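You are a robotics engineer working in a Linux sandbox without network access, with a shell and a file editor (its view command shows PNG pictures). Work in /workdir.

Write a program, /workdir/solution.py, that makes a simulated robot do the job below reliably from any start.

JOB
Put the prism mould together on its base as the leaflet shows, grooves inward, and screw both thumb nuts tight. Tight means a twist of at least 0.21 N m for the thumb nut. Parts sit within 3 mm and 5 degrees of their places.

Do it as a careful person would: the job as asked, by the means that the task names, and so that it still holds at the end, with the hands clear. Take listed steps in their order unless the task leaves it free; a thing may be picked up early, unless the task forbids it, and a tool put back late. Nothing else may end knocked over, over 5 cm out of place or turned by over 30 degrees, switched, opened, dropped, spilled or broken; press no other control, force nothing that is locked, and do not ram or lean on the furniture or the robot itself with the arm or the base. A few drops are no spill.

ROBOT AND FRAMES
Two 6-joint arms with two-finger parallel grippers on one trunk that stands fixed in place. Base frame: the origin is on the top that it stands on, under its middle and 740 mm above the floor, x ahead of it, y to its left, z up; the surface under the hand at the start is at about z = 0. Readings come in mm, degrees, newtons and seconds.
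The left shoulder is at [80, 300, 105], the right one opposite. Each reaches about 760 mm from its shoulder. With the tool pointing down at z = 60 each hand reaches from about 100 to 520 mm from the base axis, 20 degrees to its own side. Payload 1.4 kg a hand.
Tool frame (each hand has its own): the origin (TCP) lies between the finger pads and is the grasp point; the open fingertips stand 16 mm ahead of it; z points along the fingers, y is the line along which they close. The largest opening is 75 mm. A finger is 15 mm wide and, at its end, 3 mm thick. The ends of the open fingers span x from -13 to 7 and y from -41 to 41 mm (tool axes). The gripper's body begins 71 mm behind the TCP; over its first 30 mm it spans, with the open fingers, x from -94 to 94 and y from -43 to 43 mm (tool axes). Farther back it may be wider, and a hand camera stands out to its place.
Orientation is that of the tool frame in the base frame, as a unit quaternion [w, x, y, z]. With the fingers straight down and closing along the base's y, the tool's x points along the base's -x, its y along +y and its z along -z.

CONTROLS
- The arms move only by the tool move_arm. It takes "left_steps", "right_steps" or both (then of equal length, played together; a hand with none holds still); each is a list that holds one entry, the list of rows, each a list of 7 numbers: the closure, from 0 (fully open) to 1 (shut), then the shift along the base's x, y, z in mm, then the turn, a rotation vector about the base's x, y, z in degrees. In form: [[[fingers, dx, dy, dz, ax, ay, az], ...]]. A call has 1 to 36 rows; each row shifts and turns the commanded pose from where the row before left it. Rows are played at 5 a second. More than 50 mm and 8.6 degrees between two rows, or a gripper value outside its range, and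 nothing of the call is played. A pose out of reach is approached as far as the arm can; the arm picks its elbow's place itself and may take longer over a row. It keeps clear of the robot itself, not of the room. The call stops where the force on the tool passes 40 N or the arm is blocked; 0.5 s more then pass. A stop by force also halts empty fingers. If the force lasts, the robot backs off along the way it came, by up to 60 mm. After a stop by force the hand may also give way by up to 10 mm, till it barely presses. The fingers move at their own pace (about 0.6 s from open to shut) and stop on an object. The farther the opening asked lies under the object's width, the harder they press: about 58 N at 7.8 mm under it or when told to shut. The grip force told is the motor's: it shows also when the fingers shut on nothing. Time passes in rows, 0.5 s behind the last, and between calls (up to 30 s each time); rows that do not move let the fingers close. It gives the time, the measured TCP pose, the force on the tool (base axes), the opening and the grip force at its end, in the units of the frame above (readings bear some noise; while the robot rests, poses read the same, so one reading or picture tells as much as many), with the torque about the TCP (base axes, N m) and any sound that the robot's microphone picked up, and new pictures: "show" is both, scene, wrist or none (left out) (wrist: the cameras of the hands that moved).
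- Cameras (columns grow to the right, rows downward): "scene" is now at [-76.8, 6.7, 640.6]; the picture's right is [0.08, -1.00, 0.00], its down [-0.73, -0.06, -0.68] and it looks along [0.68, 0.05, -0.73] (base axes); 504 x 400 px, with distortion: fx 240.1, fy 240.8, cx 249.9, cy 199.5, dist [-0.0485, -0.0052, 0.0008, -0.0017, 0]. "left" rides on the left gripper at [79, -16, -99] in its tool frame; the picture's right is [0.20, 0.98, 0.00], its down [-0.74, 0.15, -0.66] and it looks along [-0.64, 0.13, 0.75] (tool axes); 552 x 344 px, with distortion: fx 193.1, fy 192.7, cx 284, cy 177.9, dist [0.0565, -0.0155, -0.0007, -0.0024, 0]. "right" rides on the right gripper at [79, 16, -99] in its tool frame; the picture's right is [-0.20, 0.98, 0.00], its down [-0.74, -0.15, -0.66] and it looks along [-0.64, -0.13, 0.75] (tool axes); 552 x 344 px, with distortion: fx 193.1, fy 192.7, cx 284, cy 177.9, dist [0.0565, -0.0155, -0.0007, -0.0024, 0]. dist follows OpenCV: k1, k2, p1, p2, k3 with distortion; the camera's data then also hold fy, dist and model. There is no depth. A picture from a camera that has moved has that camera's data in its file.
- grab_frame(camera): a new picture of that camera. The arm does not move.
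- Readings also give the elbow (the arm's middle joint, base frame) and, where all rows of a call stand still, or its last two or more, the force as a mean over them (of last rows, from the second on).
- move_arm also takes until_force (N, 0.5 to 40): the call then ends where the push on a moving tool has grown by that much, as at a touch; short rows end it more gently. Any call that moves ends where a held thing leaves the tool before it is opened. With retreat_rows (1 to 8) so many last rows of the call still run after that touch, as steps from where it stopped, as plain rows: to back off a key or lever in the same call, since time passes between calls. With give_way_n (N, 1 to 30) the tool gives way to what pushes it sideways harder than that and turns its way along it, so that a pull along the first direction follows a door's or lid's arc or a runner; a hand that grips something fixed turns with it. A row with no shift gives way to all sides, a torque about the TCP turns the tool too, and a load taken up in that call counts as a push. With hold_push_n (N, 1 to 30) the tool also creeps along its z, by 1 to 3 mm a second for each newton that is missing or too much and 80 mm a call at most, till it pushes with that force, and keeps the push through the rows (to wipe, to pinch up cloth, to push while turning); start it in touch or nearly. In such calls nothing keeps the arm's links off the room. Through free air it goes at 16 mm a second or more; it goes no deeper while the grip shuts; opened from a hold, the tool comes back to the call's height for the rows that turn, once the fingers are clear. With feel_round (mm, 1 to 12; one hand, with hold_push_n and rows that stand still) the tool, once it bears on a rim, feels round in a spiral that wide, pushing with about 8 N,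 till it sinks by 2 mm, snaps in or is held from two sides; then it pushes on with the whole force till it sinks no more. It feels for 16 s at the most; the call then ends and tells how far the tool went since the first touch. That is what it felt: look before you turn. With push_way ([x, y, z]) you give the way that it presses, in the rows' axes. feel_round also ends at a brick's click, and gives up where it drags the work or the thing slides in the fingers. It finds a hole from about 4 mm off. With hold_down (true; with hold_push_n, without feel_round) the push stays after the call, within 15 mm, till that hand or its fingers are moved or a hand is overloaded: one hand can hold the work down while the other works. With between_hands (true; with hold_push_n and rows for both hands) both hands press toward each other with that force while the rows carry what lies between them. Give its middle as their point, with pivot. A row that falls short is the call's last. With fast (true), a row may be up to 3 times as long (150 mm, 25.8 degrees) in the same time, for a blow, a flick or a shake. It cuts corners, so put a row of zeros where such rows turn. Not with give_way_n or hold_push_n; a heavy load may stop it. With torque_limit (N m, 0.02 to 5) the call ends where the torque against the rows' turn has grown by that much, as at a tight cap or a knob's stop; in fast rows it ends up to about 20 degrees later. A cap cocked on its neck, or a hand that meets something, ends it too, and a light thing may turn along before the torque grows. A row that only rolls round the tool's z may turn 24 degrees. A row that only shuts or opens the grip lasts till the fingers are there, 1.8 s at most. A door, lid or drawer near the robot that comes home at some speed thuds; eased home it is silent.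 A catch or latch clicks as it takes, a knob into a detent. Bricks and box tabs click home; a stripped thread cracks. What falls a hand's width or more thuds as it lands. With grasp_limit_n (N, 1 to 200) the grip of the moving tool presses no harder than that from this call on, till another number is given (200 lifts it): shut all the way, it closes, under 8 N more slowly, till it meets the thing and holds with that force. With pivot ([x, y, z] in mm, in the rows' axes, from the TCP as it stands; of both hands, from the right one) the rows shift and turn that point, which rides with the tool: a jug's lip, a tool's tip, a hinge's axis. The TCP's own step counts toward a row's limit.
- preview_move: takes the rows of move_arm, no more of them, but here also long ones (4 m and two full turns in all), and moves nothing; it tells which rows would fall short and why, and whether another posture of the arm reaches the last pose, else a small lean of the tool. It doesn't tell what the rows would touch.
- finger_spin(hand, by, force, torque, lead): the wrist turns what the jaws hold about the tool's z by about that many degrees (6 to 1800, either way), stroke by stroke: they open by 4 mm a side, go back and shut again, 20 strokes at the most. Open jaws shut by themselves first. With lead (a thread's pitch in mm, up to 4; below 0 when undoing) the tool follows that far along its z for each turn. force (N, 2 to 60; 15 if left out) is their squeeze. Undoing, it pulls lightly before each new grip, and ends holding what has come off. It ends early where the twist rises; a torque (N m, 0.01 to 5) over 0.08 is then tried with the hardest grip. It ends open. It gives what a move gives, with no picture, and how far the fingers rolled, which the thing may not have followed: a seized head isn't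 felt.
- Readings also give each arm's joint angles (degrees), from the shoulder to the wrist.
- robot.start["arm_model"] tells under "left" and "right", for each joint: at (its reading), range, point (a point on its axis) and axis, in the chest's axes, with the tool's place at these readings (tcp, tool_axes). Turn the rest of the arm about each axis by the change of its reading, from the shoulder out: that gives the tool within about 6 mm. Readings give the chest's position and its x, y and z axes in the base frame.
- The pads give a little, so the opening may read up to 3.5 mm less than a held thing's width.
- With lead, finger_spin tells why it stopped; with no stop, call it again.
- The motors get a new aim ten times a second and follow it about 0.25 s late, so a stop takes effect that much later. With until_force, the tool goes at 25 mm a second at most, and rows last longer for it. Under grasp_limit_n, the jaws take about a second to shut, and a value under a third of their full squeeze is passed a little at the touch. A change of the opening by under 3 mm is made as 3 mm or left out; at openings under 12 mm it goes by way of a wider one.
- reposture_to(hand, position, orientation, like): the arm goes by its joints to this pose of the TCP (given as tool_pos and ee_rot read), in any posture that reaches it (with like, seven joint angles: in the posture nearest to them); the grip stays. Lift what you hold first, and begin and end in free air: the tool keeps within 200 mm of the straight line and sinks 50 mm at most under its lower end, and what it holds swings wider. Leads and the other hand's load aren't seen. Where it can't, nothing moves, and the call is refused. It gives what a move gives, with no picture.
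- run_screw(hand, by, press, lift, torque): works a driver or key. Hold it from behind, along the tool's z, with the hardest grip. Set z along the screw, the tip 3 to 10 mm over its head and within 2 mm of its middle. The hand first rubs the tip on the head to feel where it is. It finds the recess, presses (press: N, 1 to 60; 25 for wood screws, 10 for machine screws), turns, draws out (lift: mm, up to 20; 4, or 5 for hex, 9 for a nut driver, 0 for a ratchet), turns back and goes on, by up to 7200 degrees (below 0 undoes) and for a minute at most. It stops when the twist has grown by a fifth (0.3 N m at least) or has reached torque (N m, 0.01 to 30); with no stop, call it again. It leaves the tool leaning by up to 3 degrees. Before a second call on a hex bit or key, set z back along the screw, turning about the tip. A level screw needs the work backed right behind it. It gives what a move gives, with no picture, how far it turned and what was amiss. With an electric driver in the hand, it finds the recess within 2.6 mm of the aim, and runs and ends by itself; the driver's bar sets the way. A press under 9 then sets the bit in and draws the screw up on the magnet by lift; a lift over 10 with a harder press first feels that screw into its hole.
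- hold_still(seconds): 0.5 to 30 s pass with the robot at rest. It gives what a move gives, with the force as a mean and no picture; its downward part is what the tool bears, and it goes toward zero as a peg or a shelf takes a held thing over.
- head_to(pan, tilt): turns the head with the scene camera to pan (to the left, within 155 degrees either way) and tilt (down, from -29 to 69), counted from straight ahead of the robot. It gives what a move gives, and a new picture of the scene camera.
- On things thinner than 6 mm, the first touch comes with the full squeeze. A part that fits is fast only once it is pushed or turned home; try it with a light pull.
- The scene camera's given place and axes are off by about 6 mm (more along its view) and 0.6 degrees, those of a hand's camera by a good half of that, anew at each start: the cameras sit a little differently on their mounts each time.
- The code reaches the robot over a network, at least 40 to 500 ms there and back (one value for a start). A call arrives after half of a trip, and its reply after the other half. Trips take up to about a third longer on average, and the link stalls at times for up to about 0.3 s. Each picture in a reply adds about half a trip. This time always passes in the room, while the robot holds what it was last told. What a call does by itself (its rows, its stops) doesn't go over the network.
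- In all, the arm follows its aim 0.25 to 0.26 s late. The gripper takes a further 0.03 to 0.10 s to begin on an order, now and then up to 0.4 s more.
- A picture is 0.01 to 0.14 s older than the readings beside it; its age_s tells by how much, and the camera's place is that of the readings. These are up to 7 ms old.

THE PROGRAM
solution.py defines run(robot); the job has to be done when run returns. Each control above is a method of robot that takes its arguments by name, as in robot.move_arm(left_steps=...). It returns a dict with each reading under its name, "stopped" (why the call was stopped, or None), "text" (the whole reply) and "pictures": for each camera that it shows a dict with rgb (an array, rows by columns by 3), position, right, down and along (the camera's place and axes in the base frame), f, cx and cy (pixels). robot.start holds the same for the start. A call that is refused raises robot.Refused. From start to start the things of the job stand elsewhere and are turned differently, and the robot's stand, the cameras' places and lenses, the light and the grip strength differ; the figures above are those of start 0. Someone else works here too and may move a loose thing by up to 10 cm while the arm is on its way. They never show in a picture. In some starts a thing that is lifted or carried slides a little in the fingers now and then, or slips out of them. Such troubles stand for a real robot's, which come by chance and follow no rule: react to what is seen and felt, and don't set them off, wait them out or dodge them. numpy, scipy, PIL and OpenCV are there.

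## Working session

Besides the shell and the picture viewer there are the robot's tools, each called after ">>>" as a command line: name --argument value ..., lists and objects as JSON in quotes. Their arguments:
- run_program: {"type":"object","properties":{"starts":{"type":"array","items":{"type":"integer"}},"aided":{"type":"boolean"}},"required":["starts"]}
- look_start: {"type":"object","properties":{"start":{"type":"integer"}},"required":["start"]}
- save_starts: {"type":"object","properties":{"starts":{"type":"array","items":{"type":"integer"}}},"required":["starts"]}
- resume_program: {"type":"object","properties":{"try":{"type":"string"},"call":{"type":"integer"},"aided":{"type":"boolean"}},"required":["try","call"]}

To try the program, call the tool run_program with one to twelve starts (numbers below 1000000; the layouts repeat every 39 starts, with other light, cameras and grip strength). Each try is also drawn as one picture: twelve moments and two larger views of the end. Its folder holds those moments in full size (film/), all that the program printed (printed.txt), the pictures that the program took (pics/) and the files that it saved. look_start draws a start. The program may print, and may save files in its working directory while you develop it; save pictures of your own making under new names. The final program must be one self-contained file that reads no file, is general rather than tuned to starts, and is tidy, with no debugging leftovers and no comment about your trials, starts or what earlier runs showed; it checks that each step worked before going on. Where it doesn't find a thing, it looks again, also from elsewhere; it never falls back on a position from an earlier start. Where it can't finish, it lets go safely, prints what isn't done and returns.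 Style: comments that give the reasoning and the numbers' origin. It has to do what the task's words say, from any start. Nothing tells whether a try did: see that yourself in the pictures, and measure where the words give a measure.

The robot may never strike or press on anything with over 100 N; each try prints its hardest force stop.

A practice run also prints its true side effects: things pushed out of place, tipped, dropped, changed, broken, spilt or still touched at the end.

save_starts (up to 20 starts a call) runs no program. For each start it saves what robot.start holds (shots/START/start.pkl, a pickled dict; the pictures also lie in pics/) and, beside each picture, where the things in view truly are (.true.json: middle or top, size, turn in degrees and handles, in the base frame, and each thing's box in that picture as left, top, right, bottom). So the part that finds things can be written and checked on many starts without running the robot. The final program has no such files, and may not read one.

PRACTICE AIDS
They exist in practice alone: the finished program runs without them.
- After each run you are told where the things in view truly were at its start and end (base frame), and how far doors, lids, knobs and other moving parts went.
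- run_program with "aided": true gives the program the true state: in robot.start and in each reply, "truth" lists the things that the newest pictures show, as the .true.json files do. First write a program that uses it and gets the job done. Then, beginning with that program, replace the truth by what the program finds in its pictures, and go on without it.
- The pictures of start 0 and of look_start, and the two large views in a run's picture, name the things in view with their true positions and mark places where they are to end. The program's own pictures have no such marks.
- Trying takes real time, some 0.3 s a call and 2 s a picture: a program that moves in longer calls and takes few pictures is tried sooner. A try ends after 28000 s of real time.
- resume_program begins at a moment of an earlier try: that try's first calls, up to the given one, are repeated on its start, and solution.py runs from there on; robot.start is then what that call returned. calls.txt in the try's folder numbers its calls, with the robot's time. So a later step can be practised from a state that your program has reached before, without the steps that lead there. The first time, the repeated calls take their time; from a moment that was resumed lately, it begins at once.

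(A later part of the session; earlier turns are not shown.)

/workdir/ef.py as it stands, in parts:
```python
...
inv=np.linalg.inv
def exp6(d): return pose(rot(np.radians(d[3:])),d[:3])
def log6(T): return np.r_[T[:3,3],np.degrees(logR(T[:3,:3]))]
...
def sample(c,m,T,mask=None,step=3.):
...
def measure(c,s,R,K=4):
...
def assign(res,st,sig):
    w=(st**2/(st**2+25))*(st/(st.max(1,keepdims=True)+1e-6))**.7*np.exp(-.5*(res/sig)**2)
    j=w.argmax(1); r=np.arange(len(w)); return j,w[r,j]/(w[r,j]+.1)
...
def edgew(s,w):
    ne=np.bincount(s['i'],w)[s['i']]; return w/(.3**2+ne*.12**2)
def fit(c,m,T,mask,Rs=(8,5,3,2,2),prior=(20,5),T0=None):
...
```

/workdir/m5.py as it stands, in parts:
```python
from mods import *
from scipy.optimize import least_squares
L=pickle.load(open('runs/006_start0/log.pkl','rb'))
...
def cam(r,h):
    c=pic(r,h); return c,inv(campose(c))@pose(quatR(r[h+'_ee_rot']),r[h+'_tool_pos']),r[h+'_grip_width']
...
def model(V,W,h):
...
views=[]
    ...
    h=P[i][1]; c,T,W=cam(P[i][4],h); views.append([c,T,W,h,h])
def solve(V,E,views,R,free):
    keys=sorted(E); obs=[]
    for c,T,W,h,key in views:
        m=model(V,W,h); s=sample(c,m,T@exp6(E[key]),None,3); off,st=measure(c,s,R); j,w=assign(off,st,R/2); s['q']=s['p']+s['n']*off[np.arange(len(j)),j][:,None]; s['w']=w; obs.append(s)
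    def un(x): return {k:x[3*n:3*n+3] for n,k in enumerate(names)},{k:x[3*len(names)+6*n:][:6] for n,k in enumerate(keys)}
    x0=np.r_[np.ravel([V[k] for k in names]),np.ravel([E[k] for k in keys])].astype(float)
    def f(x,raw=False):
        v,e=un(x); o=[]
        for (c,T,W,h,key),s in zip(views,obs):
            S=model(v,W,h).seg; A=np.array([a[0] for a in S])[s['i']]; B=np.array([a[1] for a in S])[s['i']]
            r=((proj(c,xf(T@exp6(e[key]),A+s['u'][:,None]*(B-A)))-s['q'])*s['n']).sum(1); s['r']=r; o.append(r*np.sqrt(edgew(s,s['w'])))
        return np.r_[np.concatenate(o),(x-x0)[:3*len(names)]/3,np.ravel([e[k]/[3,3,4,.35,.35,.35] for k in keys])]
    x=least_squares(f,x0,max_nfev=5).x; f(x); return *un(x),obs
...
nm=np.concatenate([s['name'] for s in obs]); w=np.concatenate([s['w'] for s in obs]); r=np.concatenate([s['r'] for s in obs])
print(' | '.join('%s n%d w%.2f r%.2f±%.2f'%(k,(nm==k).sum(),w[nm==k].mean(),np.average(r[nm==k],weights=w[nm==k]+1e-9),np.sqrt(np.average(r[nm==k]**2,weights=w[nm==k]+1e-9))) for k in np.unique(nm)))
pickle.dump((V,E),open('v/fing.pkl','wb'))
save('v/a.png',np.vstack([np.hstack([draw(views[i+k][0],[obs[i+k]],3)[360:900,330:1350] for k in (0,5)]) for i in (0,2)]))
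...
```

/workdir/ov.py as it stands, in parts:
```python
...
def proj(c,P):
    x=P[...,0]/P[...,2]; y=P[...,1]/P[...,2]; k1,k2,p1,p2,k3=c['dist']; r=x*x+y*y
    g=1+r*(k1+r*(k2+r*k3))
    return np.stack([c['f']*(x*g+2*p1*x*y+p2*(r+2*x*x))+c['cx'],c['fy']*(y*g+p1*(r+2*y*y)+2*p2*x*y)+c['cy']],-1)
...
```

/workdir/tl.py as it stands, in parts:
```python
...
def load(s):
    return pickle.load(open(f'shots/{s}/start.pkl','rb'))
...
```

View /workdir/v/a.png

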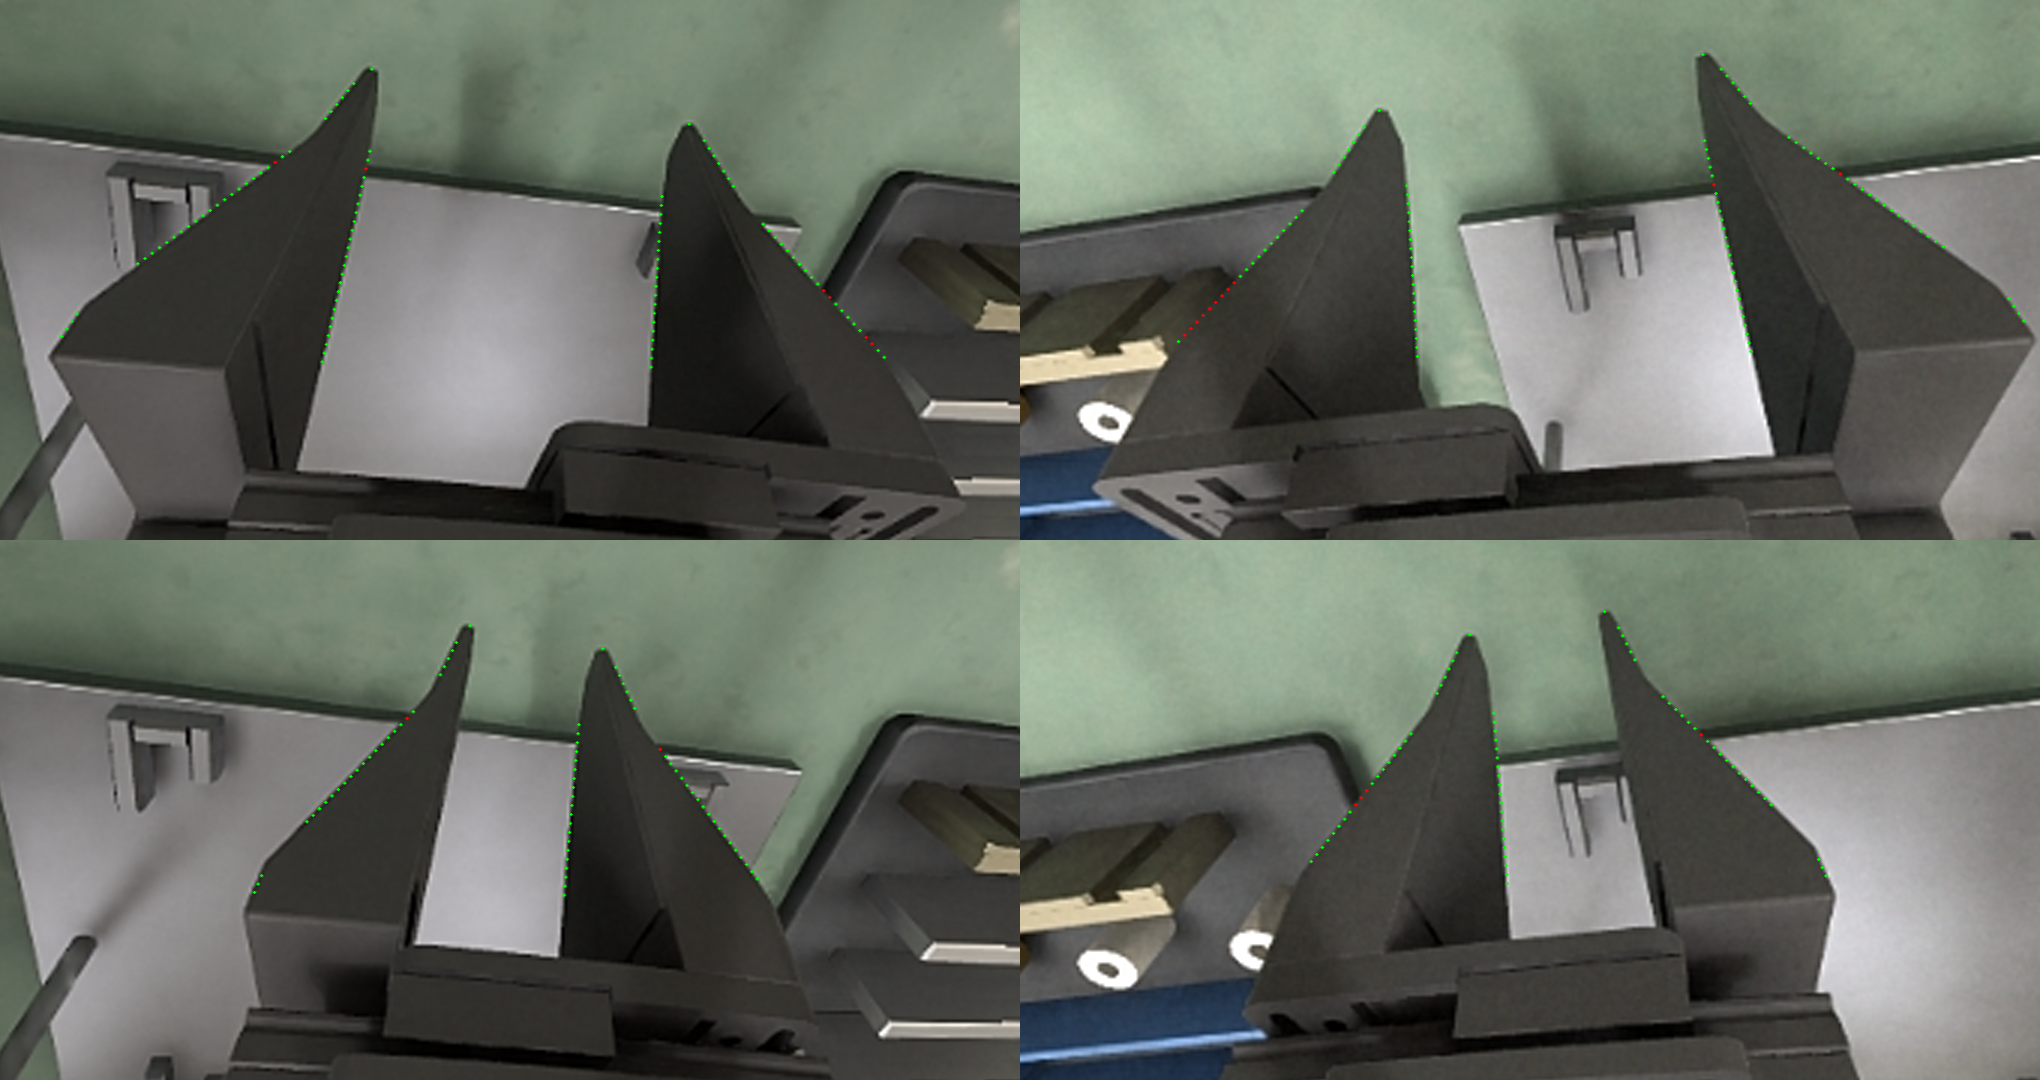

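```bash
cd /workdir && sed -n '1,/^pickle.dump/p' m5.py > m6.py && cat >> m6.py <<'E'
for v,s in zip(views,obs):
    for k in ('ks1A','ks1B','t1kA','t1kB'):
        i=(s['name']==k); print(v[3],v[2],k,np.where(s['w'][i]>.5,s['r'][i],np.nan)[::2].round(1))
E
python m6.py | tail -40
```

```text
left 74.9 ks1A [0.1 nan 0.2 0.2 0.1 0.2 0.3 0.1 0.4 0.4 0.3]
left 74.9 ks1B [0.6 0.3 0.3 0.3 0.5 nan 0.  0.5 0.6 nan 0.7]
left 74.9 t1kA [-0.1 -0.   0. ]
left 74.9 t1kB [0.1 0.2 0.2 0.3]
left 53.0 ks1A [-0.1  0.5  0.1  0.1  0.1  0.1  0.1  0.1  0.1  0.2]
left 53.0 ks1B [ 0.7 -0.   0.1  0.   0.1 -0.   0.1  0.2  nan  0. ]
left 53.0 t1kA [-0.1 -0.1  0. ]
left 53.0 t1kB [-0.  -0.1  0.   0.1]
left 29.9 ks1A [-0.6 -0.4 -0.5 -0.6 -0.6 -0.5 -0.6 -0.6 -0.7]
left 29.9 ks1B [ nan -0.   0.1  0.1  0.   0.1  0.2  0.1  0.1  0.2]
left 29.9 t1kA [-0.7 -0.7 -0.7]
left 29.9 t1kB [0.2 0.1 0.1]
left 10.9 ks1A [-0.9 -0.8 -0.9 -0.9 -1.  -1.  -1.  -1.  -1. ]
left 10.9 ks1B [ nan -0.8 -0.8 -0.8 -1.1 -1.  -0.9 -1.1 -1.1]
left 10.9 t1kA [-0.8 -0.8 -0.9]
left 10.9 t1kB [-0.5 -0.7 -0.6]
left 0.0 ks1A [1.1 1.3 1.3 1.3 1.3 1.3 1.4 1.4]
left 0.0 ks1B [0.4 0.8 0.6 0.5 0.5 0.5 0.5 0.4 0.4]
left 0.0 t1kA [1.1 1.  1.1]
left 0.0 t1kB [0.6 0.7 0.6]
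right 74.9 ks1A [-0.  -0.  -0.1 -1.   0.5  0.2  0.1  0.2  0.1  0.2  0.2]
right 74.9 ks1B [0.2 0.2 0.2 0.3 0.3 0.9 nan nan nan nan 0.5]
right 74.9 t1kA [-0.1 -0.1 -0. ]
right 74.9 t1kB [0.3 0.3 0.3 0.3]
right 53.0 ks1A [-0.2 -0.2 -0.2  nan -0.2 -0.1 -0.1 -0.1 -0.  -0. ]
right 53.0 ks1B [0.2 nan 0.  0.1 0.1 0.2 0.2 0.1 0.1 0.3]
right 53.0 t1kA [-0.3 -0.3 -0.3]
right 53.0 t1kB [0.1 0.2 0.2]
right 29.9 ks1A [-0.3 -0.2 -0.3  nan -0.3 -0.3 -0.3 -0.3 -0.3]
right 29.9 ks1B [-0.3 -0.3 -0.3 -0.3  nan  nan -0.5 -0.4 -0.3 -0.4]
right 29.9 t1kA [-0.2 -0.3 -0.3]
right 29.9 t1kB [-0.3 -0.3 -0.3]
right 10.9 ks1A [-0.4 -0.4 -0.4  nan -0.5 -0.5 -0.5 -0.6 -0.6]
right 10.9 ks1B [-0.6 -0.7 -0.7 -0.7 -0.7 -0.8 -0.8  nan  nan]
right 10.9 t1kA [-0.4 -0.6 -0.6]
right 10.9 t1kB [-0.5 -0.5 -0.7]
right 0.0 ks1A [ 1.1  1.   1.   1.5  nan -0.2  1.1  1.2]
right 0.0 ks1B [0.9 0.8 0.8 0.8 0.8 0.8 0.7 0.7 0.7]
right 0.0 t1kA [1.  1.1 0.9]
right 0.0 t1kB [1.  0.9 1. ]
```

```bash
cd /workdir && cat > m7.py <<'E'
from mods import *
import scipy.sparse as sp
from scipy.optimize import least_squares
exec(open('m5.py').read().split('def solve')[0].split('from scipy.optimize import least_squares')[1])
V,E=pickle.load(open('v/fing.pkl','rb'))
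V={k:v+[.9,0,-2.8] for k,v in V.items()}
E={k:v-[.9,0,-2.8,0,0,0] for k,v in E.items()}
for s in range(1,39):
    r=load(s)
    for h in ('left','right'):
        c,T,W=cam(r,h); T1,o=fit(c,model(V,W,h),T,None,(14,10,6,3,2),(4,.4)); E[h,s]=log6(inv(T)@T1); views.append([c,T,75,h,(h,s)])
dW=np.zeros(len(views)); keys=list(E); nv=3*len(names)
for it in range(4):
    N=nv+6*len(keys)+len(views); H=np.zeros((N,N)); b=np.zeros(N); obs=[]
    for n,(c,T,W,h,key) in enumerate(views):
        def pts(V,e,w):
            S=model(V,W+w,h).seg; A=np.array([a[0] for a in S])[s['i']]; B=np.array([a[1] for a in S])[s['i']]
            return (proj(c,xf(T@exp6(e),A+s['u'][:,None]*(B-A)))*s['n']).sum(1)
        s=sample(c,model(V,W+dW[n],h),T@exp6(E[key]),None,3); off,st=measure(c,s,2); j,w=assign(off,st,.7); r=off[np.arange(len(j)),j]; s['r']=r; s['w']=w; obs.append(s)
        p0=pts(V,E[key],dW[n]); Jm=np.zeros((len(r),N))
        for i,k in enumerate(names):
            for a in range(3): Jm[:,3*i+a]=(pts({**V,k:V[k]+.01*np.eye(3)[a]},E[key],dW[n])-p0)/.01
        o=nv+6*keys.index(key)
        for a in range(6): Jm[:,o+a]=(pts(V,E[key]+.01*np.eye(6)[a],dW[n])-p0)/.01
        Jm[:,N-len(views)+n]=(pts(V,E[key],dW[n]+.01)-p0)/.01
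        Wt=edgew(s,w); H+=Jm.T@(Jm*Wt[:,None]); b+=Jm.T@(Wt*r)
    sg=np.r_[[3]*nv,[3,3,4,.35,.35,.35]*len(keys),[.05 if v[2]>74 else (.4 if v[2]>5 else 3) for v in views]]; x=np.r_[np.zeros(nv),np.ravel([E[k] for k in keys]),dW]
    d=np.linalg.solve(H+np.diag(sg**-2.),b-x/sg**2)
    for i,k in enumerate(names): V[k]=V[k]+d[3*i:3*i+3]
    for i,k in enumerate(keys): E[k]=E[k]+d[nv+6*i:][:6]
    dW+=d[-len(views):]
print(V,dW[:10],E['left'],E['right'])
for h in ('left','right'):
    e=np.array([E[h,s] for s in range(1,39)]); print(e.mean(0),e.std(0))
nm=np.concatenate([s['name'] for s in obs]); w=np.concatenate([s['w'] for s in obs]); r=np.concatenate([s['r'] for s in obs])
print(' | '.join('%s n%d w%.2f r%.2f±%.2f'%(k,(nm==k).sum(),w[nm==k].mean(),np.average(r[nm==k],weights=w[nm==k]+1e-9),np.sqrt(np.average(r[nm==k]**2,weights=w[nm==k]+1e-9))) for k in np.unique(nm)))
print(np.sqrt(np.diag(inv(H+np.diag(sg**-2.))))[nv+12:nv+18])
E
python m7.py
```

```text
{'t0': array([ 8.17, -0.31, 14.53]), 't1': array([ 6.35,  3.03, 13.42]), 'k': array([  6.63,   7.5 , -12.37]), 's1': array([  6.8 ,  24.98, -54.55]), 's2': array([  6.35,  25.22, -61.87]), 'si': array([  6.9,   3. , -62.8]), 'f0': array([-8.18, -0.34, 11.34]), 'f1': array([-56.4 ,   2.63, -42.4 ])} [-0.01 -0.17  0.    0.29 -2.22 -0.   -0.05  0.06  0.15 -2.09] [-3.37  2.46  3.63 -0.23  0.28 -0.19] [ 0.81 -0.01  3.67 -0.38  0.18 -0.18]
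[ 0.6  -0.26  0.05 -0.09 -0.02 -0.01] [3.27 1.79 3.29 0.3  0.28 0.18]
[-0.53 -0.21 -0.26 -0.05  0.01 -0.07] [3.13 2.2  3.02 0.23 0.19 0.17]
f0f1A n2081 w0.90 r-0.00±0.18 | f0f1B n1752 w0.88 r0.00±0.17 | ks1A n1996 w0.89 r-0.00±0.17 | ks1B n1860 w0.89 r0.00±0.09 | s1s2A n424 w0.89 r-0.01±0.21 | t0t1A n84 w0.84 r-0.08±0.23 | t0t1B n84 w0.86 r-0.11±0.28 | t1kA n545 w0.61 r0.00±0.19 | t1kB n590 w0.85 r0.01±0.22
[0.35 0.15 0.48 0.12 0.13 0.25]
```

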